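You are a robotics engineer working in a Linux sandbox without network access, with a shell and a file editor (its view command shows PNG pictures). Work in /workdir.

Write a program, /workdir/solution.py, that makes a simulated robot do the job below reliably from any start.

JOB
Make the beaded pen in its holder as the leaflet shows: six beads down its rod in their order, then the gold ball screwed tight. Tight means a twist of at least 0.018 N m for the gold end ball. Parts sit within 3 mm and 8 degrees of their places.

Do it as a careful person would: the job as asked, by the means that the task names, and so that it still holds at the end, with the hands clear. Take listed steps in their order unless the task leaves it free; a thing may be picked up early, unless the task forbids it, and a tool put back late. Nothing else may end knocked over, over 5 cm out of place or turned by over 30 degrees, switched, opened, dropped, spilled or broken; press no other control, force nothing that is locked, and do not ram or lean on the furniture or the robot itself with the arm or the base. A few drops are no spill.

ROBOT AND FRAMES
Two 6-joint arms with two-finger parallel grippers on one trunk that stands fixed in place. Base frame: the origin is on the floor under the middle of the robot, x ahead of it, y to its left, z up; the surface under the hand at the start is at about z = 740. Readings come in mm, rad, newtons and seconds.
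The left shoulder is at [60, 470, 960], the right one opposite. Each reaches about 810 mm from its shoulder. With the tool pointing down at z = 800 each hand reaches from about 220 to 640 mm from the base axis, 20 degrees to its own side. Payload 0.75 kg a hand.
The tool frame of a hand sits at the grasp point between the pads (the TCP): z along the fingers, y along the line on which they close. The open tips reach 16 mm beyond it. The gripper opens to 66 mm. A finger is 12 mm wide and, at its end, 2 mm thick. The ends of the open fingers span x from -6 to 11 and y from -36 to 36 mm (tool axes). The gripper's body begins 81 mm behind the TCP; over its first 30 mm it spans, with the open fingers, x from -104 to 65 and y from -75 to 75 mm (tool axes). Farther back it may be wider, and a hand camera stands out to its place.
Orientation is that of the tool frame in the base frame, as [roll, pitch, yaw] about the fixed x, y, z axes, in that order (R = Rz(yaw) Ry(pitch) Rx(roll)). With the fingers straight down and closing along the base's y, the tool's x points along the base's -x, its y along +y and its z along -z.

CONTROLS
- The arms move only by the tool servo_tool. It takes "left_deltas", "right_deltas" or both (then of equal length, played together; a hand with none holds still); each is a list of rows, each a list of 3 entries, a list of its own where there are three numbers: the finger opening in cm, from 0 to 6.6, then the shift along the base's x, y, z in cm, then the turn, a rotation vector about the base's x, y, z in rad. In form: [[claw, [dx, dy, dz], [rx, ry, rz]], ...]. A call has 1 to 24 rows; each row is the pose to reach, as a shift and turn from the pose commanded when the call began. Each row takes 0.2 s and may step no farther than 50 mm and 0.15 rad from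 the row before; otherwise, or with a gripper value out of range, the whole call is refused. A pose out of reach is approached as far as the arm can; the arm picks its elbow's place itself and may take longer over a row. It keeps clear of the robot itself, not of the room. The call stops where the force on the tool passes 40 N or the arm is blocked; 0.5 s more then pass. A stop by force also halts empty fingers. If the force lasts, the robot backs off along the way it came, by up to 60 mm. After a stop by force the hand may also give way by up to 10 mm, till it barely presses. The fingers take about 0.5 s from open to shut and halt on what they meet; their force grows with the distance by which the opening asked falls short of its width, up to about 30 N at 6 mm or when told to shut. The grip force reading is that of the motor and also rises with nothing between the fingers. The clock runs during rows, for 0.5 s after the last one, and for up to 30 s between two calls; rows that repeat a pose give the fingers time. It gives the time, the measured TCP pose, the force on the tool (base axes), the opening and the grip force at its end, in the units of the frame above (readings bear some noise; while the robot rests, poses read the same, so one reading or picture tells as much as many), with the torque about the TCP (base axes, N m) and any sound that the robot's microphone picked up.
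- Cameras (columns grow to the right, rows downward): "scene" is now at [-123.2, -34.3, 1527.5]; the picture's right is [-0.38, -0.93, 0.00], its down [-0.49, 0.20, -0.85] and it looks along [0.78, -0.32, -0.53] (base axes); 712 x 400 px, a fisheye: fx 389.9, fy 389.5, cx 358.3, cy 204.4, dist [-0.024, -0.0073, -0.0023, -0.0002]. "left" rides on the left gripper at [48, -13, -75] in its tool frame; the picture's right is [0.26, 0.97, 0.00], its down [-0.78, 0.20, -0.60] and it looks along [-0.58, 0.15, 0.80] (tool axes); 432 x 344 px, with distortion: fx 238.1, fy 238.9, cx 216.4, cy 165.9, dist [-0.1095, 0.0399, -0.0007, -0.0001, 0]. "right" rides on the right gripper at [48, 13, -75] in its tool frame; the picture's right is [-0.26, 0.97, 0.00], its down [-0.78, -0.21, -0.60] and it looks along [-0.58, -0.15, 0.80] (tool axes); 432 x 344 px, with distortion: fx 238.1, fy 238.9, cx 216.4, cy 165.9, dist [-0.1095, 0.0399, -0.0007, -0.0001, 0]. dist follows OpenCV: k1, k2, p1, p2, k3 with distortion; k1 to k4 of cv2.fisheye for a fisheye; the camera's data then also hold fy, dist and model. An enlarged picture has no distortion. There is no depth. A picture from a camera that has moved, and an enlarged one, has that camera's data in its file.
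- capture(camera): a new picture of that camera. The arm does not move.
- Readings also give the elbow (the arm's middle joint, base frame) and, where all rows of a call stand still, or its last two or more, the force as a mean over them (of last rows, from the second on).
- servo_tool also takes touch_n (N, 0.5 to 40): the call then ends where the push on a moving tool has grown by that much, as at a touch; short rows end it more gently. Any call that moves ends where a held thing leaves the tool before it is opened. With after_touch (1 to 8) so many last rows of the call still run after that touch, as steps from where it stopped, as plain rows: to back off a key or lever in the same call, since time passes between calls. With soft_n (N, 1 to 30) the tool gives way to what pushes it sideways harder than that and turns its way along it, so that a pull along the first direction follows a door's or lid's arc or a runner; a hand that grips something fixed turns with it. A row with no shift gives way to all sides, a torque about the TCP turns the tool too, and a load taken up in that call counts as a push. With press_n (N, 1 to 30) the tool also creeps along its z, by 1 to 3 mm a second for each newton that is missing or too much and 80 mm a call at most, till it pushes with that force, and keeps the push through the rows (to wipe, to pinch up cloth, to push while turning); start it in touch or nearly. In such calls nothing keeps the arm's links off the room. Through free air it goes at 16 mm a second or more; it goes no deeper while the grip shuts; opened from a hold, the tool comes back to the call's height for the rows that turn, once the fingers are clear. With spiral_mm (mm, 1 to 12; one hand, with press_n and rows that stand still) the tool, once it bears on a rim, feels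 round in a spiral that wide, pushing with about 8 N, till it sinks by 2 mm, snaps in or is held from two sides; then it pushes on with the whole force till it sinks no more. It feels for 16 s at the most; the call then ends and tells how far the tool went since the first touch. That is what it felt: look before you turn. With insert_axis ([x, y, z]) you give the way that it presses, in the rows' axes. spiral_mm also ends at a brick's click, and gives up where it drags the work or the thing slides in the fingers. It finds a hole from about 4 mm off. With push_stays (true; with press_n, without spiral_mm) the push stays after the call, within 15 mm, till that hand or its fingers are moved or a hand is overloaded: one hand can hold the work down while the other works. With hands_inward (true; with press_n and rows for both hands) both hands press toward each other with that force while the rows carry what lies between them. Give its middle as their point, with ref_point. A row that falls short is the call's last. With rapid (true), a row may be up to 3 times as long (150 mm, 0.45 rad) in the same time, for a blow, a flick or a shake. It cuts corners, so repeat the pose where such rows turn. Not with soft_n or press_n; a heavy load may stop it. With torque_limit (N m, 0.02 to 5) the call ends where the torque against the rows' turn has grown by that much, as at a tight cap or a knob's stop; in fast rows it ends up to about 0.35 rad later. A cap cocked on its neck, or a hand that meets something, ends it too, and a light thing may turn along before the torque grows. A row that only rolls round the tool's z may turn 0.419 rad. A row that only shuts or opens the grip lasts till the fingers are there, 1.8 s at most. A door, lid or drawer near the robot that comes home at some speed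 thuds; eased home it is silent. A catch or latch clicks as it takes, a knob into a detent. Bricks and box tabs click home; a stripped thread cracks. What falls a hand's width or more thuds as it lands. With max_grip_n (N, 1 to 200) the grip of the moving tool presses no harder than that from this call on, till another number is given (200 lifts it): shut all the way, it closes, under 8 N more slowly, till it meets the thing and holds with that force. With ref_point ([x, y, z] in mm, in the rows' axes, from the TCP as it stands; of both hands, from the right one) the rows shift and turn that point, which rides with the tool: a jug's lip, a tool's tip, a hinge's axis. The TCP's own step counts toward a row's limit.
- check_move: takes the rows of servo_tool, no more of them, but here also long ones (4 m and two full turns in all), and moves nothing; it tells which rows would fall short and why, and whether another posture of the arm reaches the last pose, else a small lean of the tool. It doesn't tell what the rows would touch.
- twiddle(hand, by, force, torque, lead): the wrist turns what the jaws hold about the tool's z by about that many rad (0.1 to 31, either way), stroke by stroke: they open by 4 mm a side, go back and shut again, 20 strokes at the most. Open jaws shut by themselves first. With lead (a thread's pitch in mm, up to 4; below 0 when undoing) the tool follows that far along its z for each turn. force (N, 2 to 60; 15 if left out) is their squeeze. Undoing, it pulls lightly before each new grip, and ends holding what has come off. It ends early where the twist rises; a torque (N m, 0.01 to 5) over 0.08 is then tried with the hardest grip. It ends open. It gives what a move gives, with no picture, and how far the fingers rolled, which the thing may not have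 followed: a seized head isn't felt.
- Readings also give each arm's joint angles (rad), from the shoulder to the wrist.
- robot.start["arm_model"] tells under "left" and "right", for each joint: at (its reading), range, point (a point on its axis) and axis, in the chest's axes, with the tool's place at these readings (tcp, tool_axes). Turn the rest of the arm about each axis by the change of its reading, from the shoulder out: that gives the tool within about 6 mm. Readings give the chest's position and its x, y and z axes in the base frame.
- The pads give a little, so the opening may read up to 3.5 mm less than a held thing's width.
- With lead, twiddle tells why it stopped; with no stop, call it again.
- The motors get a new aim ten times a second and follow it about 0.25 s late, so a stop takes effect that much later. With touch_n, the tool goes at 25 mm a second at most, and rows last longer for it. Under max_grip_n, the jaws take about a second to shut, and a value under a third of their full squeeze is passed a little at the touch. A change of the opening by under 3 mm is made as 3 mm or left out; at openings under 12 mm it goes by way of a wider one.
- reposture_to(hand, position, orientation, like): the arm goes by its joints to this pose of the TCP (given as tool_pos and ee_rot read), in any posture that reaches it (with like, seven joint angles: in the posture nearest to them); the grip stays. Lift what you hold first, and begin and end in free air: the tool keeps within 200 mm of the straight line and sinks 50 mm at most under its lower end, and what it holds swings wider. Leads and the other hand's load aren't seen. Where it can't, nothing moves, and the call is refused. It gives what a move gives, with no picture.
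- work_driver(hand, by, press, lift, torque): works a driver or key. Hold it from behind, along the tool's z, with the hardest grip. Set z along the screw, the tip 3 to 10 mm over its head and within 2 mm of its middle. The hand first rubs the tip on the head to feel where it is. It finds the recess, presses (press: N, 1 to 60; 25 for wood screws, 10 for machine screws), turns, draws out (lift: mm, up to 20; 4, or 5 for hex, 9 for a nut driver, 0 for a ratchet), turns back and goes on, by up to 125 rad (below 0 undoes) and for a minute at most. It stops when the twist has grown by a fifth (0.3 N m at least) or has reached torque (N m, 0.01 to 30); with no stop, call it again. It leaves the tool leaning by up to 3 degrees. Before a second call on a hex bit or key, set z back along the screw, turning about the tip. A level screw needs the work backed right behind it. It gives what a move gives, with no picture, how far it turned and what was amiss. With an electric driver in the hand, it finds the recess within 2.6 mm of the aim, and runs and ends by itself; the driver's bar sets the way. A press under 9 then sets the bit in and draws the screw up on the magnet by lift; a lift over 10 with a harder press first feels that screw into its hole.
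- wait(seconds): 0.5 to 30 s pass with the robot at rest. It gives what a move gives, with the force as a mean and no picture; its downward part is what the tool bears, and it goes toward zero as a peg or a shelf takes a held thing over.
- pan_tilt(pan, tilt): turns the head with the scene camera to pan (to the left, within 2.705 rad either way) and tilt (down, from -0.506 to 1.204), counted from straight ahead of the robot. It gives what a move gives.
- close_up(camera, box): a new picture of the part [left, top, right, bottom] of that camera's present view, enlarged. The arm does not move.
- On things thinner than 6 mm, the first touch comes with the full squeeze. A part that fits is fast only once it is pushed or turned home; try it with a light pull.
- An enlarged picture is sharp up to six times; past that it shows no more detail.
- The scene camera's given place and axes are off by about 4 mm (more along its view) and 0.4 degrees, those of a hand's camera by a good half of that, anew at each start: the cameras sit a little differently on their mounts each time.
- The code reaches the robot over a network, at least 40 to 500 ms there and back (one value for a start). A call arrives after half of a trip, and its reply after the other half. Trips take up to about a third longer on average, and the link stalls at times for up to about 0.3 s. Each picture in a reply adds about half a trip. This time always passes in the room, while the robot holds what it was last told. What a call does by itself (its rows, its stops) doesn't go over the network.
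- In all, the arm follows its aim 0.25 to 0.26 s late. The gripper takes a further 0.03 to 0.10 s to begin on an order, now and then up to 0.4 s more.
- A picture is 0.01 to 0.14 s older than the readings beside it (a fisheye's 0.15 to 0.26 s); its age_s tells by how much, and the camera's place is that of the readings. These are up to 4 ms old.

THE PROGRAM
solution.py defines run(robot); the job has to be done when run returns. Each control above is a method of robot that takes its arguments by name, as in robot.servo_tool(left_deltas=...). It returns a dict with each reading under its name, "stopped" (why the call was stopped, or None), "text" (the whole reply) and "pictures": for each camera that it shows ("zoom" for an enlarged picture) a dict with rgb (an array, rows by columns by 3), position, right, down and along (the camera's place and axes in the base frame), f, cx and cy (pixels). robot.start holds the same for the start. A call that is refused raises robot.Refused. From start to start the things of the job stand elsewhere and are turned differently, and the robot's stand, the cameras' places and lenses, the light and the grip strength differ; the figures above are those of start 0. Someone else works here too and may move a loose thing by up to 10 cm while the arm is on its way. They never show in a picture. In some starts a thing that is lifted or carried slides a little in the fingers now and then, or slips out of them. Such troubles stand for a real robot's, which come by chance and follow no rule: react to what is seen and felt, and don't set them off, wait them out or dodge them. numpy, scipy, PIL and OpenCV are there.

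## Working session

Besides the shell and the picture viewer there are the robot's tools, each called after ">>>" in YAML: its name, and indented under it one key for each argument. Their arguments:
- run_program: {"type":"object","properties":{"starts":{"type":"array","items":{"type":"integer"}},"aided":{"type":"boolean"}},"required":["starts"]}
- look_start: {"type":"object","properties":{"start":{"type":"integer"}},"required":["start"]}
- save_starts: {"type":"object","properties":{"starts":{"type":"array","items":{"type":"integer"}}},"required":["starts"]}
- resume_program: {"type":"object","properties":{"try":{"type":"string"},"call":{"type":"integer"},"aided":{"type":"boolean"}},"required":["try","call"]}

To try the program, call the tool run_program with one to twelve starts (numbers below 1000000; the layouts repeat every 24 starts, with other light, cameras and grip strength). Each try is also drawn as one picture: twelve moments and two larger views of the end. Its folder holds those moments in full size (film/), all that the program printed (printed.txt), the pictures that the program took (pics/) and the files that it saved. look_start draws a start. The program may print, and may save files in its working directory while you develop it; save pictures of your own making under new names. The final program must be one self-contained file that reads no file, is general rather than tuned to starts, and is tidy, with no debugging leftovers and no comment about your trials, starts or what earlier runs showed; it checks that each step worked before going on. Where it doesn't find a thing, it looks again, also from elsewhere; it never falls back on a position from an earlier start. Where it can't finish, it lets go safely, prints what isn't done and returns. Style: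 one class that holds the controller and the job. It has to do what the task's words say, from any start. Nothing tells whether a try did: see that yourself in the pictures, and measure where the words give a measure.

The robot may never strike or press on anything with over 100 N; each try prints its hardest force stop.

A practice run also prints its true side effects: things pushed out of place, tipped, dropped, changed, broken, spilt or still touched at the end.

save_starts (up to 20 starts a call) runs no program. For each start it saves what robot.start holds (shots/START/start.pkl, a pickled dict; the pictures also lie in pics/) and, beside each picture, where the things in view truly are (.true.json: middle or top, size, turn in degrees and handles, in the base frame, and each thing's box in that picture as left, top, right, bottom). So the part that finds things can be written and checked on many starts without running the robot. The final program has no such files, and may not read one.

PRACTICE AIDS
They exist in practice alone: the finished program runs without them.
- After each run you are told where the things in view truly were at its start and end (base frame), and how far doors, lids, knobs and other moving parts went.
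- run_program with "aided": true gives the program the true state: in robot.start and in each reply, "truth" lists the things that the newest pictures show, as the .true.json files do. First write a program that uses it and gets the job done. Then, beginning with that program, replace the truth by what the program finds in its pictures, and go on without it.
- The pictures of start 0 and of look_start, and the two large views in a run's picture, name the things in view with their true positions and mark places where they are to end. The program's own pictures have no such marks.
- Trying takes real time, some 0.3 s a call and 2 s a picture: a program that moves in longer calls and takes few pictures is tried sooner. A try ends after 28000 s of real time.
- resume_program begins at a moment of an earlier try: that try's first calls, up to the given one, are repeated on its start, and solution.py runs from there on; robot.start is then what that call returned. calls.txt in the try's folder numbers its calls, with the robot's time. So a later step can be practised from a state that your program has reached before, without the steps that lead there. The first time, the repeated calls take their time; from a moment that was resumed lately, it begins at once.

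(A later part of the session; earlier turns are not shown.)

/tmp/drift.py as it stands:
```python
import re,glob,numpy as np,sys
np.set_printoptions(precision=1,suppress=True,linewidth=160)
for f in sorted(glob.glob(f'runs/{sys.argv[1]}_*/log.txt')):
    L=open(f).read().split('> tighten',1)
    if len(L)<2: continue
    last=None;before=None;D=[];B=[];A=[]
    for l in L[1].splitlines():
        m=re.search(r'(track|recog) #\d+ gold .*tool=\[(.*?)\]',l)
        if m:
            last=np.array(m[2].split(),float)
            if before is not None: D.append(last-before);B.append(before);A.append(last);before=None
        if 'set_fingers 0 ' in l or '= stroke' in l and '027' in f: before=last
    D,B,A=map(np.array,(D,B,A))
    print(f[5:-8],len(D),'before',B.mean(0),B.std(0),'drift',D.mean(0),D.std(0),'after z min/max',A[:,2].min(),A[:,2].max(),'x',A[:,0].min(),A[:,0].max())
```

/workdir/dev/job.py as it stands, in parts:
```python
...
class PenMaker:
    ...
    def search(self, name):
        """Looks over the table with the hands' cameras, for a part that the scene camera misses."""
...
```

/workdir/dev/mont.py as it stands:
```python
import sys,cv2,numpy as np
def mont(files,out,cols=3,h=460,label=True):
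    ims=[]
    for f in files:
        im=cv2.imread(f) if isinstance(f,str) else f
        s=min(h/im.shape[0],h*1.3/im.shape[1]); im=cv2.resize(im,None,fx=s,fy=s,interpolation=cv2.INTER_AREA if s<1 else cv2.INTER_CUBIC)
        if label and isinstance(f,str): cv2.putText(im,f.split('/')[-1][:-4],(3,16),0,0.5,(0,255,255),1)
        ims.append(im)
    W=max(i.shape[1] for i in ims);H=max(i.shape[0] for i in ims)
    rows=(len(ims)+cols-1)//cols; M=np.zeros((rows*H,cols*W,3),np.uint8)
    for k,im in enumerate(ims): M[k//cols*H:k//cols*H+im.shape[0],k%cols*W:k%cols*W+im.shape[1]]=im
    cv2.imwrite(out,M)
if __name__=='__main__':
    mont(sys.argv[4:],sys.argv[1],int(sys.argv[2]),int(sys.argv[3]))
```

>>> run_program:
  starts: [24,25,26,27,28,29,30,31,32,33,34,35]
  aided: true

```text
start 24: the program ran to its end; ended at 872 s after 586 calls; force stops 0; side effects: none; picture: runs/030_start24/film.png
truly, at the start (base frame, mm): white round bead middle [358.0, 69.0, 748.0], turned -112.0 degrees; teal faceted bead middle [498.0, 46.0, 747.0], turned 81.0 degrees; black flat bead middle [497.0, -178.0, 763.0], turned -100.0 degrees; pink ribbed bead middle [568.0, 269.0, 751.0], turned -20.0 degrees; yellow flat bead middle [447.0, -142.0, 763.0], turned -100.0 degrees; purple round bead middle [428.0, 247.0, 748.0], turned 2.0 degrees; gold end ball middle [548.0, 151.0, 760.0], turned -100.0 degrees; red round bead middle [429.0, -249.0, 766.0], turned -100.0 degrees; pink pen blank middle [475.0, -40.0, 829.0], turned -90.0 degrees; bead board middle [536.0, 163.0, 752.0], turned -110.0 degrees; green ribbed bead middle [488.0, -232.0, 769.0], turned -100.0 degrees; bead board middle [465.0, -200.0, 752.0], turned -100.0 degrees; blue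 faceted bead middle [572.0, 179.0, 765.0], turned -110.0 degrees
truly, at the end (base frame, mm): white round bead middle [475.0, -40.0, 825.0], turned -130.0 degrees; teal faceted bead middle [475.0, -40.0, 841.0], turned 78.0 degrees; pink ribbed bead middle [474.0, -40.0, 869.0], turned -31.0 degrees; yellow flat bead middle [474.0, -40.0, 885.0], turned 169.0 degrees; purple round bead middle [474.0, -40.0, 898.0], turned 127.0 degrees; gold end ball middle [475.0, -40.0, 915.0], turned -168.0 degrees; white supply box middle [550.0, 460.0, 767.0], turned -87.0 degrees; brown supply box middle [560.0, -540.0, 767.0], turned -94.0 degrees; blue faceted bead middle [572.0, 179.0, 765.0], turned -110.0 degrees; bead board middle [466.0, -201.0, 752.0], turned -100.0 degrees
Setback: the teal faceted bead isn't where it seemed to be
The pen is finished.
calls 586 t 872 cpu 138

start 25: the program ran to its end; ended at 727 s after 622 calls; force stops 0; side effects: none; picture: runs/030_start25/film.png
truly, at the start (base frame, mm): white round bead middle [328.0, -77.0, 749.0], turned 128.0 degrees; black flat bead middle [453.0, 11.0, 763.0], turned -79.0 degrees; pink ribbed bead middle [618.0, 179.0, 751.0], turned -121.0 degrees; yellow flat bead middle [393.0, 27.0, 763.0], turned -79.0 degrees; purple round bead middle [417.0, 261.0, 748.0], turned 157.0 degrees; gold end ball middle [456.0, 342.0, 748.0], turned 30.0 degrees; red round bead middle [413.0, -79.0, 766.0], turned -79.0 degrees; green ribbed bead middle [463.0, -42.0, 769.0], turned -79.0 degrees; bead board middle [430.0, -21.0, 752.0], turned -79.0 degrees; pink pen blank middle [525.0, 160.0, 829.0], turned -90.0 degrees; bead board middle [525.0, 345.0, 752.0], turned -90.0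 degrees; blue faceted bead middle [553.0, 372.0, 765.0], turned -90.0 degrees; brown supply box middle [610.0, -340.0, 767.0], turned -94.0 degrees
truly, at the end (base frame, mm): teal faceted bead middle [525.0, 160.0, 841.0], turned -101.0 degrees; black flat bead middle [525.0, 160.0, 854.0], turned -70.0 degrees; pink ribbed bead middle [525.0, 160.0, 869.0], turned -100.0 degrees; yellow flat bead middle [525.0, 160.0, 885.0], turned -65.0 degrees; purple round bead middle [525.0, 160.0, 898.0], turned -84.0 degrees; gold end ball middle [525.0, 160.0, 915.0], turned -49.0 degrees; blue faceted bead middle [553.0, 372.0, 765.0], turned -90.0 degrees; bead board middle [525.0, 345.0, 752.0], turned -90.0 degrees; brown supply box middle [610.0, -340.0, 767.0], turned -94.0 degrees; pink pen blank middle [525.0, 160.0, 829.0], turned -93.0 degrees
The pen is finished.
calls 622 t 727 cpu 134

start 26: the program ran to its end; ended at 562 s after 381 calls; force stops 0; side effects: none; picture: runs/030_start26/film.png
truly, at the start (base frame, mm): white round bead middle [574.0, 86.0, 748.0], turned -33.0 degrees; teal faceted bead middle [415.0, 234.0, 747.0], turned 158.0 degrees; black flat bead middle [533.0, -154.0, 763.0], turned -64.0 degrees; pink ribbed bead middle [651.0, 104.0, 751.0], turned 24.0 degrees; yellow flat bead middle [470.0, -155.0, 763.0], turned -64.0 degrees; gold end ball middle [412.0, 198.0, 748.0], turned -9.0 degrees; pink pen blank middle [525.0, 10.0, 829.0], turned -90.0 degrees; bead board middle [525.0, 195.0, 752.0], turned -90.0 degrees; blue faceted bead middle [553.0, 222.0, 765.0], turned -90.0 degrees; bead board middle [520.0, -191.0, 752.0], turned -64.0 degrees; red round bead middle [519.0, -252.0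, 766.0], turned -64.0 degrees; green ribbed bead middle [557.0, -203.0, 769.0], turned -64.0 degrees
truly, at the end (base frame, mm): white round bead middle [526.0, 9.0, 825.0], turned -24.0 degrees; teal faceted bead middle [526.0, 9.0, 841.0], turned 21.0 degrees; pink ribbed bead middle [526.0, 8.0, 869.0], turned 20.0 degrees; yellow flat bead middle [608.0, -17.0, 749.0], turned -138.0 degrees; gold end ball middle [412.0, 198.0, 748.0], turned -9.0 degrees; brown supply box middle [610.0, -490.0, 767.0], turned -94.0 degrees; white supply box middle [600.0, 510.0, 767.0], turned -87.0 degrees; blue faceted bead middle [553.0, 222.0, 765.0], turned -90.0 degrees; bead board middle [517.0, -194.0, 752.0], turned -62.0 degrees; bead board middle [525.0, 195.0, 752.0], turned -90.0 degrees
Setback: the right arm stopped short: stopped in row 7 (right hand): the held thing left the tool; the commanded pose is now the measured one
Setback: the yellow flat bead is out of reach
Setback: the yellow flat bead is out of reach
Setback: the yellow flat bead is out of reach
Setback: the yellow flat bead is out of reach
Setback: the yellow flat bead is out of reach
Setback: the yellow flat bead is out of reach
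Setback: the yellow flat bead is out of reach
Not done (the yellow flat bead is out of reach). Still to be fitted: yellow flat bead, purple round bead, gold end ball
calls 381 t 562 cpu 158

start 27: the program ran to its end; ended at 885 s after 685 calls; force stops 0; side effects: none; picture: runs/030_start27/film.png
truly, at the start (base frame, mm): white round bead middle [423.0, 52.0, 749.0], turned -47.0 degrees; teal faceted bead middle [463.0, 375.0, 747.0], turned 102.0 degrees; black flat bead middle [549.0, -145.0, 763.0], turned -102.0 degrees; pink ribbed bead middle [617.0, 127.0, 751.0], turned 36.0 degrees; yellow flat bead middle [500.0, -107.0, 763.0], turned -102.0 degrees; purple round bead middle [400.0, -33.0, 748.0], turned 105.0 degrees; gold end ball middle [601.0, 272.0, 748.0], turned 33.0 degrees; red round bead middle [477.0, -213.0, 766.0], turned -102.0 degrees; pink pen blank middle [525.0, 60.0, 829.0], turned -90.0 degrees; green ribbed bead middle [538.0, -198.0, 769.0], turned -102.0 degrees; bead board middle [516.0, -166.0, 752.0], turned -102.0 degrees; bead board middle [525.0, 245.0, 752.0], turned -90.0 degrees; blue faceted bead middle [553.0, 272.0, 765.0], turned -90.0 degrees
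truly, at the end (base frame, mm): white round bead middle [525.0, 60.0, 825.0], turned -71.0 degrees; teal faceted bead middle [525.0, 60.0, 841.0], turned -98.0 degrees; black flat bead middle [525.0, 60.0, 854.0], turned -27.0 degrees; pink ribbed bead middle [525.0, 60.0, 869.0], turned 42.0 degrees; yellow flat bead middle [525.0, 60.0, 885.0], turned -31.0 degrees; purple round bead middle [525.0, 60.0, 898.0], turned 104.0 degrees; gold end ball middle [525.0, 60.0, 915.0], turned -50.0 degrees; blue faceted bead middle [553.0, 272.0, 765.0], turned -90.0 degrees; brown supply box middle [610.0, -440.0, 767.0], turned -94.0 degrees; white supply box middle [600.0, 560.0, 767.0], turned -87.0 degrees; bead board middle [525.0, 245.0, 752.0], turned -90.0 degrees
Setback: the part has turned in the fingers
Setback: the left arm stopped short: stopped in row 4 (left hand): the held thing left the tool; the commanded pose is now the measured one
Setback: the left arm stopped short: stopped in row 1 (left hand): the held thing left the tool; the commanded pose is now the measured one
The pen is finished.
calls 685 t 885 cpu 153

start 28: the program ran to its end; ended at 856 s after 636 calls; force stops 0; side effects: none; picture: runs/030_start28/film.png
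truly, at the start (base frame, mm): white round bead middle [382.0, -209.0, 748.0], turned -68.0 degrees; teal faceted bead middle [496.0, 245.0, 747.0], turned -168.0 degrees; black flat bead middle [561.0, -220.0, 763.0], turned -66.0 degrees; pink ribbed bead middle [538.0, -104.0, 751.0], turned -39.0 degrees; yellow flat bead middle [499.0, -218.0, 763.0], turned -66.0 degrees; purple round bead middle [538.0, 18.0, 748.0], turned -65.0 degrees; gold end ball middle [429.0, 252.0, 748.0], turned 66.0 degrees; pink pen blank middle [475.0, -40.0, 829.0], turned -90.0 degrees; bead board middle [539.0, 129.0, 752.0], turned -121.0 degrees; red round bead middle [543.0, -316.0, 766.0], turned -66.0 degrees; bead board middle [546.0, -256.0, 752.0], turned -66.0 degrees; blue faceted bead middle [577.0, 138.0, 765.0], turned -121.0 degrees; green ribbed bead middle [583.0, -269.0, 769.0], turned -66.0 degrees
truly, at the end (base frame, mm): white round bead middle [475.0, -40.0, 825.0], turned 83.0 degrees; pink ribbed bead middle [475.0, -40.0, 869.0], turned -56.0 degrees; yellow flat bead middle [475.0, -40.0, 885.0], turned -68.0 degrees; purple round bead middle [475.0, -40.0, 898.0], turned -113.0 degrees; gold end ball middle [475.0, -40.0, 915.0], turned 155.0 degrees; white supply box middle [550.0, 460.0, 767.0], turned -87.0 degrees; brown supply box middle [560.0, -540.0, 767.0], turned -94.0 degrees; green ribbed bead middle [583.0, -269.0, 769.0], turned -66.0 degrees; bead board middle [546.0, -255.0, 752.0], turned -66.0 degrees
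Setback: the teal faceted bead isn't where it seemed to be
Setback: the last bead doesn't show on the rod
The pen is finished.
calls 636 t 856 cpu 139

start 29: the program ran to its end; ended at 697 s after 579 calls; force stops 0; side effects: none; picture: runs/030_start29/film.png
truly, at the start (base frame, mm): white round bead middle [580.0, 55.0, 748.0], turned -48.0 degrees; teal faceted bead middle [376.0, 23.0, 747.0], turned -11.0 degrees; black flat bead middle [427.0, -119.0, 763.0], turned -61.0 degrees; pink ribbed bead middle [352.0, 130.0, 751.0], turned -67.0 degrees; yellow flat bead middle [365.0, -123.0, 763.0], turned -61.0 degrees; purple round bead middle [399.0, 157.0, 748.0], turned 141.0 degrees; gold end ball middle [554.0, 229.0, 748.0], turned 86.0 degrees; green ribbed bead middle [454.0, -166.0, 769.0], turned -61.0 degrees; bead board middle [416.0, -157.0, 752.0], turned -61.0 degrees; red round bead middle [419.0, -218.0, 766.0], turned -61.0 degrees; pink pen blank middle [475.0, 60.0, 829.0], turned -90.0 degrees; blue faceted bead middle [481.0, 251.0, 765.0], turned -83.0 degrees; bead board middle [456.0, 221.0, 752.0], turned -83.0 degrees
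truly, at the end (base frame, mm): white round bead middle [475.0, 60.0, 825.0], turned -22.0 degrees; teal faceted bead middle [475.0, 60.0, 841.0], turned 5.0 degrees; black flat bead middle [475.0, 60.0, 854.0], turned -37.0 degrees; pink ribbed bead middle [475.0, 60.0, 869.0], turned 152.0 degrees; yellow flat bead middle [475.0, 60.0, 885.0], turned -33.0 degrees; purple round bead middle [475.0, 60.0, 898.0], turned 76.0 degrees; gold end ball middle [474.0, 60.0, 915.0], turned 34.0 degrees; brown supply box middle [560.0, -440.0, 767.0], turned -94.0 degrees; blue faceted bead middle [481.0, 251.0, 765.0], turned -83.0 degrees; white supply box middle [550.0, 560.0, 767.0], turned -87.0 degrees; bead board middle [456.0, 221.0, 752.0], turned -83.0 degrees; green ribbed bead middle [451.0, -163.0, 769.0], turned -60.0 degrees
The pen is finished.
calls 579 t 697 cpu 126

start 30: the program ran to its end; ended at 736 s after 649 calls; force stops 0; side effects: none; picture: runs/030_start30/film.png
truly, at the start (base frame, mm): white round bead middle [578.0, -120.0, 748.0], turned 9.0 degrees; teal faceted bead middle [533.0, 12.0, 747.0], turned -83.0 degrees; black flat bead middle [507.0, -175.0, 763.0], turned -87.0 degrees; pink ribbed bead middle [369.0, -3.0, 751.0], turned 70.0 degrees; yellow flat bead middle [449.0, -151.0, 763.0], turned -87.0 degrees; purple round bead middle [392.0, -119.0, 748.0], turned -156.0 degrees; gold end ball middle [370.0, 134.0, 748.0], turned -102.0 degrees; pink pen blank middle [475.0, -40.0, 829.0], turned -90.0 degrees; red round bead middle [455.0, -259.0, 766.0], turned -87.0 degrees; bead board middle [475.0, 145.0, 752.0], turned -90.0 degrees; green ribbed bead middle [509.0, -229.0, 769.0],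 turned -87.0 degrees; blue faceted bead middle [503.0, 172.0, 765.0], turned -90.0 degrees; bead board middle [480.0, -203.0, 752.0], turned -87.0 degrees
truly, at the end (base frame, mm): teal faceted bead middle [475.0, -40.0, 841.0], turned -80.0 degrees; pink ribbed bead middle [475.0, -40.0, 869.0], turned 79.0 degrees; yellow flat bead middle [475.0, -40.0, 885.0], turned -146.0 degrees; purple round bead middle [475.0, -40.0, 898.0], turned -131.0 degrees; gold end ball middle [475.0, -40.0, 915.0], turned -165.0 degrees; white supply box middle [550.0, 460.0, 767.0], turned -87.0 degrees; brown supply box middle [560.0, -540.0, 767.0], turned -94.0 degrees; blue faceted bead middle [503.0, 172.0, 765.0], turned -90.0 degrees; bead board middle [483.0, -203.0, 752.0], turned -88.0 degrees
The pen is finished.
calls 649 t 736 cpu 130

start 31: the program ran to its end; ended at 857 s after 687 calls; force stops 0; side effects: none; picture: runs/030_start31/film.png
truly, at the start (base frame, mm): white round bead middle [559.0, -213.0, 748.0], turned -66.0 degrees; teal faceted bead middle [567.0, 53.0, 747.0], turned -125.0 degrees; black flat bead middle [427.0, -262.0, 763.0], turned -64.0 degrees; pink ribbed bead middle [599.0, -107.0, 751.0], turned -178.0 degrees; yellow flat bead middle [364.0, -262.0, 763.0], turned -64.0 degrees; purple round bead middle [380.0, 165.0, 748.0], turned 60.0 degrees; gold end ball middle [455.0, 162.0, 748.0], turned -90.0 degrees; bead board middle [475.0, 45.0, 752.0], turned -90.0 degrees; blue faceted bead middle [503.0, 72.0, 765.0], turned -90.0 degrees; pink pen blank middle [475.0, -140.0, 829.0], turned -90.0 degrees; red round bead middle [412.0, -359.0, 766.0], turned -64.0 degrees; green ribbed bead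 middle [451.0, -310.0, 769.0], turned -64.0 degrees; bead board middle [413.0, -298.0, 752.0], turned -64.0 degrees
truly, at the end (base frame, mm): teal faceted bead middle [474.0, -140.0, 841.0], turned -19.0 degrees; black flat bead middle [474.0, -140.0, 854.0], turned -171.0 degrees; pink ribbed bead middle [474.0, -140.0, 869.0], turned -165.0 degrees; yellow flat bead middle [474.0, -141.0, 885.0], turned 132.0 degrees; purple round bead middle [474.0, -141.0, 898.0], turned -15.0 degrees; gold end ball middle [473.0, -141.0, 915.0], turned 52.0 degrees; green ribbed bead middle [449.0, -310.0, 769.0], turned -63.0 degrees; white supply box middle [550.0, 360.0, 767.0], turned -87.0 degrees; bead board middle [412.0, -299.0, 752.0], turned -63.0 degrees; brown supply box middle [560.0, -640.0, 767.0], turned -94.0 degrees
The pen is finished.
calls 687 t 857 cpu 142

start 32: the program ran to its end; ended at 734 s after 628 calls; force stops 0; side effects: none; picture: runs/030_start32/film.png
truly, at the start (base frame, mm): white round bead middle [385.0, 72.0, 748.0], turned 173.0 degrees; teal faceted bead middle [435.0, 216.0, 747.0], turned -169.0 degrees; black flat bead middle [525.0, -99.0, 763.0], turned -68.0 degrees; pink ribbed bead middle [528.0, 132.0, 751.0], turned -123.0 degrees; yellow flat bead middle [463.0, -95.0, 763.0], turned -68.0 degrees; purple round bead middle [408.0, -13.0, 748.0], turned -71.0 degrees; gold end ball middle [396.0, 129.0, 748.0], turned 121.0 degrees; pink pen blank middle [475.0, 60.0, 829.0], turned -90.0 degrees; bead board middle [492.0, 254.0, 752.0], turned -77.0 degrees; blue faceted bead middle [513.0, 287.0, 765.0], turned -77.0 degrees; red round bead middle [504.0, -195.0, 766.0], turned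 -68.0 degrees; bead board middle [510.0, -134.0, 752.0], turned -68.0 degrees; green ribbed bead middle [546.0, -149.0, 769.0], turned -68.0 degrees; leaflet middle [789.0, 158.0, 873.0], turned -108.0 degrees
truly, at the end (base frame, mm): white round bead middle [475.0, 60.0, 825.0], turned 73.0 degrees; teal faceted bead middle [475.0, 60.0, 841.0], turned 106.0 degrees; black flat bead middle [475.0, 60.0, 854.0], turned -17.0 degrees; pink ribbed bead middle [475.0, 60.0, 869.0], turned -132.0 degrees; yellow flat bead middle [475.0, 60.0, 885.0], turned -54.0 degrees; purple round bead middle [475.0, 60.0, 898.0], turned -61.0 degrees; gold end ball middle [475.0, 60.0, 915.0], turned -26.0 degrees; brown supply box middle [560.0, -440.0, 767.0], turned -94.0 degrees; blue faceted bead middle [513.0, 287.0, 765.0], turned -77.0 degrees; white supply box middle [550.0, 560.0, 767.0], turned -87.0 degrees; bead board middle [492.0, 254.0, 752.0], turned -77.0 degrees
Setback: the left arm stopped short: stopped in row 4 (left hand): the held thing left the tool; the commanded pose is now the measured one
The pen is finished.
calls 628 t 734 cpu 137

start 33: the program ran to its end; ended at 826 s after 667 calls; force stops 0; side effects: none; picture: runs/030_start33/film.png
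truly, at the start (base frame, mm): white round bead middle [401.0, -14.0, 748.0], turned -176.0 degrees; teal faceted bead middle [515.0, 142.0, 747.0], turned -144.0 degrees; black flat bead middle [546.0, -73.0, 763.0], turned -60.0 degrees; pink ribbed bead middle [592.0, 148.0, 751.0], turned 51.0 degrees; yellow flat bead middle [484.0, -77.0, 763.0], turned -60.0 degrees; purple round bead middle [438.0, 140.0, 748.0], turned -179.0 degrees; pink pen blank middle [525.0, 60.0, 829.0], turned -90.0 degrees; bead board middle [525.0, 245.0, 752.0], turned -90.0 degrees; blue faceted bead middle [553.0, 272.0, 765.0], turned -90.0 degrees; red round bead middle [537.0, -171.0, 766.0], turned -60.0 degrees; bead board middle [535.0, -111.0, 752.0], turned -60.0 degrees; green ribbed bead middle [573.0, -120.0, 769.0], turned -60.0 degrees
truly, at the end (base frame, mm): white round bead middle [525.0, 61.0, 825.0], turned -64.0 degrees; teal faceted bead middle [525.0, 61.0, 841.0], turned -100.0 degrees; black flat bead middle [525.0, 61.0, 854.0], turned 72.0 degrees; pink ribbed bead middle [525.0, 61.0, 869.0], turned 27.0 degrees; yellow flat bead middle [525.0, 61.0, 885.0], turned -66.0 degrees; purple round bead middle [525.0, 61.0, 898.0], turned -61.0 degrees; gold end ball middle [525.0, 61.0, 915.0], turned -87.0 degrees; brown supply box middle [610.0, -440.0, 767.0], turned -94.0 degrees; blue faceted bead middle [553.0, 272.0, 765.0], turned -90.0 degrees; white supply box middle [600.0, 560.0, 767.0], turned -87.0 degrees; bead board middle [525.0, 245.0, 752.0], turned -90.0 degrees
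Setback: the part is no longer where it was seen
Setback: the part has turned in the fingers
The pen is finished.
calls 667 t 826 cpu 148

start 34: the program ran to its end; ended at 886 s after 601 calls; force stops 0; side effects: none; picture: runs/030_start34/film.png
truly, at the start (base frame, mm): white round bead middle [480.0, -80.0, 748.0], turned -98.0 degrees; teal faceted bead middle [565.0, 61.0, 747.0], turned 21.0 degrees; black flat bead middle [452.0, -171.0, 763.0], turned -95.0 degrees; pink ribbed bead middle [450.0, 320.0, 751.0], turned 12.0 degrees; yellow flat bead middle [399.0, -139.0, 763.0], turned -95.0 degrees; purple round bead middle [475.0, 77.0, 748.0], turned -52.0 degrees; blue faceted bead middle [503.0, 222.0, 765.0], turned -90.0 degrees; bead board middle [475.0, 195.0, 752.0], turned -90.0 degrees; pink pen blank middle [475.0, 10.0, 829.0], turned -90.0 degrees; red round bead middle [390.0, -247.0, 766.0], turned -95.0 degrees; green ribbed bead middle [448.0, -224.0, 769.0], turned -95.0 degrees; bead board middle [422.0, -195.0, 752.0], turned -95.0 degrees; white supply box middle [550.0, 510.0, 767.0], turned -87.0 degrees
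truly, at the end (base frame, mm): white round bead middle [475.0, 10.0, 825.0], turned -55.0 degrees; teal faceted bead middle [475.0, 10.0, 841.0], turned 48.0 degrees; black flat bead middle [474.0, 10.0, 854.0], turned 33.0 degrees; pink ribbed bead middle [475.0, 10.0, 869.0], turned 142.0 degrees; yellow flat bead middle [475.0, 10.0, 885.0], turned 42.0 degrees; purple round bead middle [475.0, 10.0, 898.0], turned -8.0 degrees; gold end ball middle [475.0, 10.0, 915.0], turned 119.0 degrees; brown supply box middle [560.0, -490.0, 767.0], turned -94.0 degrees; white supply box middle [550.0, 510.0, 767.0], turned -87.0 degrees; blue faceted bead middle [503.0, 222.0, 765.0], turned -90.0 degrees; bead board middle [475.0, 195.0, 752.0], turned -90.0 degrees; bead board middle [419.0, -199.0, 752.0], turned -94.0 degrees
Setback: the gold end ball isn't where it seemed to be
The pen is finished.
calls 601 t 886 cpu 133

start 35: the program ran to its end; ended at 933 s after 647 calls; force stops 0; side effects: none; picture: runs/030_start35/film.png
truly, at the start (base frame, mm): teal faceted bead middle [428.0, -32.0, 747.0], turned -82.0 degrees; black flat bead middle [411.0, -182.0, 763.0], turned -127.0 degrees; pink ribbed bead middle [576.0, 169.0, 751.0], turned 28.0 degrees; yellow flat bead middle [383.0, -127.0, 763.0], turned -127.0 degrees; purple round bead middle [379.0, 32.0, 748.0], turned 69.0 degrees; gold end ball middle [466.0, 85.0, 748.0], turned -54.0 degrees; red round bead middle [318.0, -213.0, 766.0], turned -127.0 degrees; green ribbed bead middle [379.0, -226.0, 769.0], turned -127.0 degrees; pink pen blank middle [475.0, 10.0, 829.0], turned -90.0 degrees; bead board middle [373.0, -187.0, 752.0], turned -127.0 degrees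; bead board middle [475.0, 195.0, 752.0], turned -90.0 degrees; blue faceted bead middle [503.0, 222.0, 765.0], turned -90.0 degrees
truly, at the end (base frame, mm): teal faceted bead middle [475.0, 10.0, 841.0], turned -25.0 degrees; black flat bead middle [475.0, 10.0, 854.0], turned 20.0 degrees; pink ribbed bead middle [475.0, 10.0, 869.0], turned 35.0 degrees; yellow flat bead middle [475.0, 10.0, 885.0], turned -120.0 degrees; purple round bead middle [475.0, 10.0, 898.0], turned 49.0 degrees; gold end ball middle [475.0, 10.0, 915.0], turned -55.0 degrees; white supply box middle [550.0, 510.0, 767.0], turned -87.0 degrees; brown supply box middle [560.0, -490.0, 767.0], turned -94.0 degrees; blue faceted bead middle [503.0, 222.0, 765.0], turned -90.0 degrees; green ribbed bead middle [379.0, -224.0, 769.0], turned -127.0 degrees; bead board middle [475.0, 195.0, 752.0], turned -90.0 degrees
Setback: the pink ribbed bead isn't where it seemed to be
The pen is finished.
calls 647 t 933 cpu 133
```

```bash
cd /workdir && cat > dev/tight.py <<'E'
import re,glob,sys,numpy as np
for f in sorted(glob.glob(f'runs/{sys.argv[1]}_*/log.txt')):
    H=[];Y=[];by=[]
    for l in open(f):
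        m=re.search(r'= is_tight \w+ h=([\d.]+)( gold@\d+:\[.*?\] t\d+ y(-?\d+))?',l)
        if m: H.append(float(m[1])); Y.append(int(m[3] or 0))
        m=re.search(r'= stroke by=([\d.]+)',l)
        if m: by.append(float(m[1]))
    if not H: continue
    d=[-((b-a+180)%360-180) for a,b in zip(Y,Y[1:])]
    print(f[5:-8],len(H),f'by={by[-1]} h0={H[0]:.1f}','h',' '.join(f'{h:.1f}' for h in H[-13:]),'| dyaw',*d[-13:],'| mean',int(np.mean(d[:-12] or [0])))
E
python3 dev/tight.py 030; python3 /tmp/drift.py 030
```

```text
030_start24 37 by=1.3 h0=20.6 h 17.1 17.2 16.7 16.8 16.6 16.6 16.5 16.5 16.3 16.2 16.4 16.5 16.6 | dyaw 79 62 77 71 71 76 61 13 2 7 2 -1 -1 | mean 72
030_start25 36 by=1.3 h0=20.6 h 17.0 17.0 16.9 16.7 16.4 16.4 16.4 16.2 16.2 16.3 16.3 16.4 16.2 | dyaw 71 75 76 69 76 72 68 43 1 2 0 0 0 | mean 72
030_start27 38 by=1.3 h0=20.7 h 17.1 16.9 16.6 16.6 16.3 16.4 16.5 16.3 16.3 16.4 16.3 16.4 16.2 | dyaw 73 60 85 64 77 64 20 0 2 -1 -2 0 3 | mean 71
030_start28 38 by=1.3 h0=20.9 h 17.2 17.2 17.0 17.0 16.3 16.8 16.8 16.8 16.6 16.6 16.7 16.5 16.9 | dyaw 73 108 71 74 67 34 8 3 1 4 4 1 -2 | mean 71
030_start29 36 by=1.3 h0=21.1 h 17.1 17.2 16.9 16.8 16.7 16.5 16.5 16.5 16.5 16.3 16.5 16.5 16.4 | dyaw 80 64 77 72 66 79 61 67 15 -2 0 2 -1 | mean 72
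030_start30 38 by=1.3 h0=20.9 h 17.0 17.0 16.8 16.7 16.5 16.5 16.6 16.6 16.5 16.4 16.4 16.4 16.5 | dyaw 70 74 69 75 75 61 9 5 1 1 1 1 2 | mean 71
030_start31 37 by=1.3 h0=20.7 h 16.8 16.8 16.6 16.8 16.3 16.2 16.3 16.1 16.4 16.4 16.2 16.1 16.1 | dyaw 76 73 68 80 62 74 51 16 4 4 0 0 -1 | mean 72
030_start32 36 by=0.65 h0=20.6 h 17.0 17.0 17.0 16.6 16.3 16.4 16.4 16.1 16.1 16.3 16.0 16.6 16.3 | dyaw 63 75 72 71 77 64 73 53 10 7 -1 2 4 | mean 72
030_start33 39 by=1.3 h0=20.7 h 16.8 16.9 16.6 16.1 16.4 16.2 16.3 16.2 16.2 16.4 16.4 16.2 16.4 | dyaw 61 72 59 81 58 69 49 -2 2 0 1 0 2 | mean 67
030_start34 38 by=1.3 h0=20.5 h 17.0 16.7 16.7 16.8 16.3 16.2 16.2 16.2 16.3 16.2 16.3 16.4 16.4 | dyaw 67 74 70 62 79 60 64 19 2 2 1 0 -1 | mean 69
030_start35 37 by=1.3 h0=20.8 h 17.1 17.1 16.8 16.8 16.5 16.4 16.3 16.3 16.4 16.4 16.4 16.4 16.5 | dyaw 74 64 82 71 71 74 53 42 -4 1 1 3 1 | mean 71
030_start24 37 before [ 2.1 -0.2 11.1] [0.8 0.7 1. ] drift [-0.   0.2  0.3] [1.1 1.  1.4] after z min/max 8.2 15.2 x -1.8 4.0
030_start25 36 before [ 1.1 -0.3 10.3] [0.7 0.9 0.7] drift [0.2 0.3 0.1] [1.1 1.  1.6] after z min/max 5.6 14.4 x -1.1 3.0
030_start27 39 before [ 0.8 -0.2 10.1] [0.8 0.7 0.9] drift [0.3 0.3 1.5] [2.4 1.3 9.4] after z min/max 5.2 67.4 x -2.6 12.7
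030_start28 39 before [ 2.4  0.3 10.9] [0.7 0.8 1. ] drift [-0.   0.5  0.3] [1.4 1.1 1.6] after z min/max 6.2 14.6 x -0.5 5.4
030_start29 36 before [ 1.8 -0.1  9.8] [0.6 0.7 0.8] drift [0.  0.4 0.2] [1.  1.5 1.2] after z min/max 6.8 13.8 x -1.2 4.0
030_start30 38 before [ 1.9  0.8 10.8] [0.7 0.5 1. ] drift [0.2 0.4 0. ] [1.5 1.2 2.9] after z min/max 3.3 18.6 x -0.8 5.2
030_start31 37 before [ 1.2  0.6 10.9] [0.7 0.8 0.9] drift [0.2 0.2 0.1] [1.3 1.3 1.4] after z min/max 4.2 14.3 x -2.0 3.7
030_start32 37 before [ 0.7 -0.  10.2] [0.6 0.8 0.9] drift [0.7 0.3 1.9] [2.3 1.1 9.6] after z min/max 7.0 69.3 x -2.6 13.2
030_start33 39 before [ 1.1 -0.5 10.4] [0.7 0.8 0.9] drift [0.1 0.5 0.2] [1.5 1.5 1.5] after z min/max 5.6 17.2 x -2.1 6.4
030_start34 38 before [1.3 0.3 9.8] [0.7 0.8 0.9] drift [-0.1  0.2 -0. ] [1.2 1.4 1.5] after z min/max 4.2 13.0 x -1.4 3.2
030_start35 37 before [ 0.7 -0.1 10.9] [0.7 0.7 0.9] drift [-0.1  0.6  0.7] [1.6 1.3 1.6] after z min/max 4.9 14.9 x -3.1 3.4
```

```bash
cd /workdir && n=$(grep -n "> put_on . yell" runs/030_start26/log.txt | head -1 | cut -d: -f1); tail -n +$n runs/030_start26/log.txt | grep -v "= move" | cut -c1-210 | head -60
```

```text
 215  290.6 > put_on l yellow flat bead
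 217  290.6  = survey pen=[516.0 6.0] boards=2 red [511 -257 766]0.79 purp[471 57 748]0.78 gree[548 -208 768]0.77 yell[462 -161 763]0.74 blue[544 216 766]0.71 gold[404 193 748]0.63
 217  290.6  = is_on yell False yell@217:[469.0, -159.0, 763.0] t0 y-63
 217  290.6  > pick l yellow flat bead
 217  290.6   = plan_grasp right heading=-60 radial=38 tilt=42 op=32.9 merit=23.4
 220  307.3   recog #53 yell d=[11.7 15.7 8.6] tool=[21.2 19.1 50.4] axis=[-3.7 1.7]+ sc=0.78 hole=0.61 0.3s
 220  307.3   > close_in r yell . [3.5 0.0 11.0] R
 222  309.2    track #54 yell d=[-2.1 -0.7 -1.4] tool=[17.0 -0.8 22.2] axis=[-4.0 1.9]+ sc=0.86 hole=0.71 0.1s
 229  315.9    track #55 yell d=[-1.5 1.0 -0.2] tool=[5.0 1.1 10.7] axis=[-4.2 1.8]+ sc=0.74 hole=0.89 0.1s
 230  317.6   = set_fingers 0 -> 18.2 F=[-3.5 -5.3 2.4] M=0.043
 233  320.4   track #56 yell d=[-0.4 0.6 -0.4] tool=[5.2 -0.0 10.2] axis=[-4.0 1.6]+ sc=0.83 hole=0.79 0.1s
 233  320.4   = inspect c=[5.2 -0.0 10.2] lean=39.1 side=-3.6 op=18.2 yell@233:[467.0, -159.0, 803.0] t0 y-65
 233  320.4  > thread r
 234  322.7   STOPPED stopped in row 7 (right hand): the held thing left the tool [-0.8, 0.1, -0.6] [0.01, 0.04, -0.03] 38.0 [1.1, 1.2, -1.6] [-0.03, -0.01, -0.06] 0.0
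 234  322.7   RAISE RuntimeError('the right arm stopped short: stopped in row 7 (right hand): the held thing left the tool; the commanded pose is now the measured one')
 234  322.7  RAISE RuntimeError('the right arm stopped short: stopped in row 7 (right hand): the held thing left the tool; the commanded pose is now the measured one')
 234  322.7 > clear_hand r
 236  324.5  = set_fingers 30 -> 30.0 F=[3.4 5.1 2.1] M=0.057
 239  328.8 > put_on r yellow flat bead
 241  328.8  = survey pen=[516.0 6.0] boards=2 gree[547 -208 769]0.80 red [510 -257 766]0.79 purp[471 57 748]0.78 blue[544 216 766]0.72 gold[404 193 748]0.63 yell[605 -19 745]0.59
 242  328.8  = is_on yell False yell@242:[608.0, -17.0, 749.0] t90 y-138
 242  328.8  > pick r yellow flat bead
 242  328.8   = plan_grasp right heading=45 radial=40 tilt=42 op=32.9 merit=-40.2
 245  340.9   recog #57 yell d=[13.0 33.3 -13.8] tool=[8.5 15.3 96.4] axis=[-52.0 38.0]+ sc=0.57 hole=0.00 0.4s
 245  340.9   RAISE RuntimeError('the yellow flat bead is out of reach')
 245  340.9  RAISE RuntimeError('the yellow flat bead is out of reach')
 245  340.9 > clear_hand r
 247  346.2 > put_on r yellow flat bead
 249  346.2  = survey pen=[516.0 6.0] boards=2 gree[547 -208 769]0.79 red [510 -257 766]0.77 purp[471 57 748]0.77 blue[544 216 766]0.72 gold[404 193 748]0.62 yell[605 -19 745]0.29
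 250  346.2  = is_on yell False yell@250:[608.0, -17.0, 749.0] t90 y-138
 250  346.2  > pick r yellow flat bead
 250  346.2   = plan_grasp right heading=45 radial=40 tilt=42 op=32.9 merit=-43.2
 253  356.8   recog #58 yell NONE
 254  356.8   recog #59 yell d=[8.5 29.3 -10.3] tool=[7.9 12.8 86.1] axis=[-56.1 33.5]+ sc=0.59 hole=0.00 0.9s
 254  356.8   RAISE RuntimeError('the yellow flat bead is out of reach')
 254  356.8  RAISE RuntimeError('the yellow flat bead is out of reach')
 254  356.8 > clear_hand r
 256  363.2 > put_on r yellow flat bead
 258  363.2  = survey pen=[516.0 6.0] boards=2 gree[548 -208 768]0.80 purp[471 57 748]0.79 red [510 -257 766]0.77 blue[544 216 766]0.72 gold[404 193 748]0.65
 259  363.2  = is_on yell False yell@259:[608.0, -17.0, 749.0] t90 y-138
 259  363.2  > pick r yellow flat bead
 259  363.2   > search r yellow flat bead
 262  373.7    = identify purp[470 38 748]0.84 gold[400 172 748]0.55
 265  377.6    = identify blue[554 201 760]0.78 yell[624 -53 745]0.53 gold[499 120 760]0.25
 265  377.6   = plan_grasp right heading=45 radial=37 tilt=42 op=32.9 merit=17.2
 270  386.8   recog #60 yell NONE
 271  386.8   recog #61 yell d=[-25.0 47.3 -3.6] tool=[10.8 51.0 74.0] axis=[43.8 -45.5]- sc=0.61 hole=0.00 0.9s
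 271  386.8   RAISE RuntimeError('the yellow flat bead is out of reach')
 271  386.8  RAISE RuntimeError('the yellow flat bead is out of reach')
 271  386.8 > clear_hand r
 273  392.9 > put_on r yellow flat bead
 275  392.9  = survey pen=[516.0 6.0] boards=2 gree[548 -208 768]0.80 red [510 -257 766]0.79 purp[471 57 749]0.78 blue[544 216 766]0.70 gold[404 193 748]0.63
 276  392.9  = is_on yell False yell@276:[608.0, -17.0, 749.0] t90 y-138
 276  392.9  > pick r yellow flat bead
 276  392.9   > search r yellow flat bead
 279  404.3    = identify purp[470 39 748]0.83 gold[400 173 748]0.54
 282  408.3    = identify blue[556 202 760]0.79 yell[624 -52 745]0.26
 282  408.3   = plan_grasp right heading=45 radial=37 tilt=42 op=32.9 merit=14.2
 287  417.4   recog #62 yell NONE
 288  417.4   recog #63 yell d=[-24.2 48.9 -5.1] tool=[11.8 50.2 78.4] axis=[43.8 -46.0]- sc=0.61 hole=0.00 0.8s
```

```bash
cd /workdir && for s in 27 28 32 33; do echo "=== $s"; grep -v "= move" runs/030_start$s/log.txt | awk '{a[NR]=$0} /RAISE/ && !/RAISE/==0 {if (NR-last>3) {for(i=NR-7;i<=NR;i++) print a[i]; print "--"}; last=NR}' | cut -c1-185; done
```

```text
=== 27
 244  367.6  > thread r
 246  373.1   > find_rod r [525.5 63.0 909.4] 12
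 248  374.3    rod #52 merit=2.72 d=[-0.6 0.3 1.4]
 250  376.5    rod #53 merit=3.22 d=[-0.9 1.0 0.8]
 250  376.5    locate [525.4 64.3 909.9] d=[-0.2 1.3 0.4] axis=[0.1 0.5] misfit=0.5
 251  378.4   = find_rod [525.4 64.6 909.9] skew=[3.6 2.4 0.0]
 251  378.4   > align r [525.4 64.6 909.9]
 251  378.4    RAISE RuntimeError('the part has turned in the fingers')
--
 606  792.7  track #157 purp d=[0.4 -0.5 1.1] tool=[4.2 2.2 22.5] axis=[4.1 1.2]+ sc=0.63 hole=0.18 0.1s
 606  792.7  gap 16.40 [-0.4 0.5 16.4] gold@606:[525.0, 60.0, 915.0] t0 y-28
 606  792.7  = is_tight False h=16.40 gold@606:[525.0, 60.0, 915.0] t0 y-28
 606  792.7  > close_in l gold . [1.0 0.0 11.0] R
 610  796.7   track #158 gold d=[-0.0 -0.1 0.3] tool=[0.2 -0.5 9.1] axis=[-0.2 -0.2]+ sc=0.82 hole=0.00 0.1s
 611  798.6  = set_fingers 0 -> 15.6 F=[-0.1 0.4 -1.1] M=-0.023
 612  801.5  STOPPED stopped in row 4 (left hand): the held thing left the tool [3.2, -3.5, 4.8] [0.03, 0.14, -0.02] 0.0
 612  801.5  RAISE RuntimeError('the left arm stopped short: stopped in row 4 (left hand): the held thing left the tool; the commanded pose is now the measured one')
--
=== 28
  74  110.2 > put_on r teal faceted bead
  76  110.2  = survey pen=[482.0 -34.0] boards=2 purp[547 26 748]0.84 gree[594 -260 768]0.80 blue[584 145 766]0.79 red [554 -307 766]0.78 blac[571 -212 763]0.78 pink[549 -96 751]0.72 te
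  76  110.2  = is_on teal False teal@75:[496.0, 245.0, 747.0] t0 y-168
  76  110.2  > pick r teal faceted bead
  76  110.2   = plan_grasp left heading=75 radial=-26 tilt=37 op=35.0 merit=23.9
  79  128.2   recog #14 teal NONE
  80  128.2   recog #15 teal NONE
  80  128.2   RAISE RuntimeError("the teal faceted bead isn't where it seemed to be")
--
 517  714.2  > close_in r gold . [1.0 0.0 11.0] R
 520  717.6   track #142 gold d=[0.2 0.3 0.0] tool=[3.4 0.8 11.9] axis=[1.0 0.2]+ sc=0.81 hole=0.00 0.1s
 521  719.5  = set_fingers 0 -> 16.1 F=[6.6 7.3 0.4] M=-0.045
 523  722.3  = set_fingers 26 -> 26.0 F=[6.6 7.5 0.1] M=0.039
 524  723.9  = stroke by=1.30 elbow=0.89 before: gold@524:[475.0, -41.0, 915.0] t0 y94 pink@342:[475.0, -40.0, 829.0] t0 y-90
 525  723.9  track #143 gold d=[-1.0 -0.5 0.2] tool=[1.5 2.6 12.7] axis=[-0.1 -1.3]+ sc=0.84 hole=0.00 0.1s
 526  723.9  track #144 purp NONE
 526  723.9  RAISE RuntimeError("the last bead doesn't show on the rod")
--
=== 32
 598  696.5  track #165 purp d=[0.2 -0.5 0.9] tool=[3.2 -0.4 25.9] axis=[-3.4 3.1]+ sc=0.67 hole=0.22 0.1s
 598  696.5  gap 16.60 [-0.2 0.5 16.6] gold@598:[474.0, 62.0, 915.0] t1 y-22
 598  696.5  = is_tight False h=16.60 gold@598:[474.0, 62.0, 915.0] t1 y-22
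 598  696.5  > close_in l gold . [1.0 0.0 11.0] R
 601  699.0   track #166 gold d=[-0.3 0.2 -0.4] tool=[0.7 0.8 10.8] axis=[2.5 1.2]+ sc=0.91 hole=0.00 0.1s
 602  701.0  = set_fingers 0 -> 15.2 F=[3.4 -3.9 -0.3] M=-0.048
 603  702.6  STOPPED stopped in row 4 (left hand): the held thing left the tool [1.9, -0.6, 0.1] [-0.03, 0.01, 0.02] 0.0
 603  702.6  RAISE RuntimeError('the left arm stopped short: stopped in row 4 (left hand): the held thing left the tool; the commanded pose is now the measured one')
--
=== 33
  38   47.1  = survey pen=[522.0 54.0] boards=2 purp[438 135 748]0.86 whit[400 -19 748]0.85 red [537 -178 766]0.80 gree[572 -126 768]0.78 pink[593 142 750]0.75 blac[546 -79 763]0.74 blu
  38   47.1  = is_on whit False whit@38:[401.0, -14.0, 748.0] t0 y-176
  38   47.1  > pick r white round bead
  38   47.1   = plan_grasp left heading=-60 radial=-55 tilt=27 op=32.91454466805902 merit=25.0
  41   59.4   recog #5 whit d=[-0.6 8.6 -7.2] tool=[26.5 3.9 66.9] axis=[-1.1 -3.9]+ sc=0.73 hole=0.63 0.4s
  41   59.4   > close_in l whit . [3.6 0.0 11.2] R
  44   62.5    track #6 whit NONE
  44   62.5    RAISE RuntimeError('the part is no longer where it was seen')
--
 145  211.3  > thread r
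 147  216.2   > find_rod r [519.3 69.2 911.9] 12
 149  217.4    rod #32 merit=2.77 d=[3.0 -1.0 1.6]
 151  219.7    rod #33 merit=3.01 d=[1.2 -1.2 2.1]
 151  219.7    locate [522.5 68.6 912.6] d=[3.2 -0.6 0.7] axis=[0.0 0.1] misfit=0.9
 152  221.4   = find_rod [522.5 68.7 912.6] skew=[1.8 3.8 0.0]
 152  221.4   > align r [522.5 68.7 912.6]
 152  221.4    RAISE RuntimeError('the part has turned in the fingers')
--
```

```bash
cd /workdir && grep -v "= move" runs/030_start27/log.txt | awk '$1>=225 && $1<=275' | cut -c1-175 | grep -E "plan_grasp|inspect|> set_down|lower|RAISE|> put_on"; echo; grep -v "= move" runs/030_start33/log.txt | awk '$1>=125 && $1<=180' | cut -c1-175| grep -E "plan_grasp|inspect|> set_down|lower|RAISE|> put_on"; grep -h "find_rod \[" runs/030_start33/log.txt | head -5;  grep "whit@" runs/030_start33/log.txt | sed -n 2p | cut -c1-120; python3 dev/mont.py /tmp/m1.png 4 360 runs/030_start28/dbg/14[134]_*.jpg runs/030_start33/dbg/006_*.jpg
```

```text
 226  335.3   = plan_grasp right heading=-30 radial=39 tilt=42 op=32.9 merit=18.4
 244  367.6   = inspect c=[3.6 -0.0 9.8] lean=40.0 side=1.5 op=17.0 yell@244:[499.0, -106.0, 804.0] t0 y-103
 251  378.4    RAISE RuntimeError('the part has turned in the fingers')
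 251  378.4   RAISE RuntimeError('the part has turned in the fingers')
 251  378.4  RAISE RuntimeError('the part has turned in the fingers')
 251  378.4  > set_down r
 253  383.0   > lower r [3.6 -0.0 9.8] [430.0 50.0 780.0] R range(10, 70, 4)
 260  392.3   = lower went=[3.4 2.9 -27.8]
 264  399.6 > put_on r yellow flat bead
 267  399.6   = plan_grasp left heading=-90 radial=-48 tilt=32 op=32.9 merit=24.5

 127  180.4 > put_on l black flat bead
 129  180.4   = plan_grasp right heading=-15 radial=39 tilt=42 op=32.9 merit=17.8
 145  211.3   = inspect c=[5.3 -0.0 8.1] lean=38.4 side=0.4 op=18.1 blac@145:[545.0, -72.0, 800.0] t1 y-59
 152  221.4    RAISE RuntimeError('the part has turned in the fingers')
 152  221.4   RAISE RuntimeError('the part has turned in the fingers')
 152  221.4  RAISE RuntimeError('the part has turned in the fingers')
 152  221.4  > set_down r
 154  227.1   > lower r [5.3 -0.0 8.1] [330.0 25.0 780.0] R range(10, 70, 4)
 161  236.8   = lower went=[1.5 3.0 -26.8]
 165  243.8 > put_on r black flat bead
 168  243.8   = plan_grasp left heading=-150 radial=-59 tilt=32 op=32.9 merit=24.5
 179  265.3   = inspect c=[4.4 0.1 14.5] lean=34.2 side=2.2 op=18.1 blac@179:[332.0, 18.0, 786.0] t1 y-56
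  25   28.6  = find_rod [524.7 59.2 905.8] skew=[-3.7 1.2 0.0]
  34   42.9  = find_rod [519.3 69.2 911.9] skew=[1.7 3.9 0.0]
  71  107.7   = find_rod [525.1 59.0 907.9] skew=[-3.7 1.4 0.0]
 110  163.7   = find_rod [525.2 59.1 907.7] skew=[-3.9 1.1 -0.0]
 152  221.4   = find_rod [522.5 68.7 912.6] skew=[1.8 3.8 0.0]
  48   67.8  = is_on whit False whit@48:[341.0, 58.0, 748.0] t0 y-171
```

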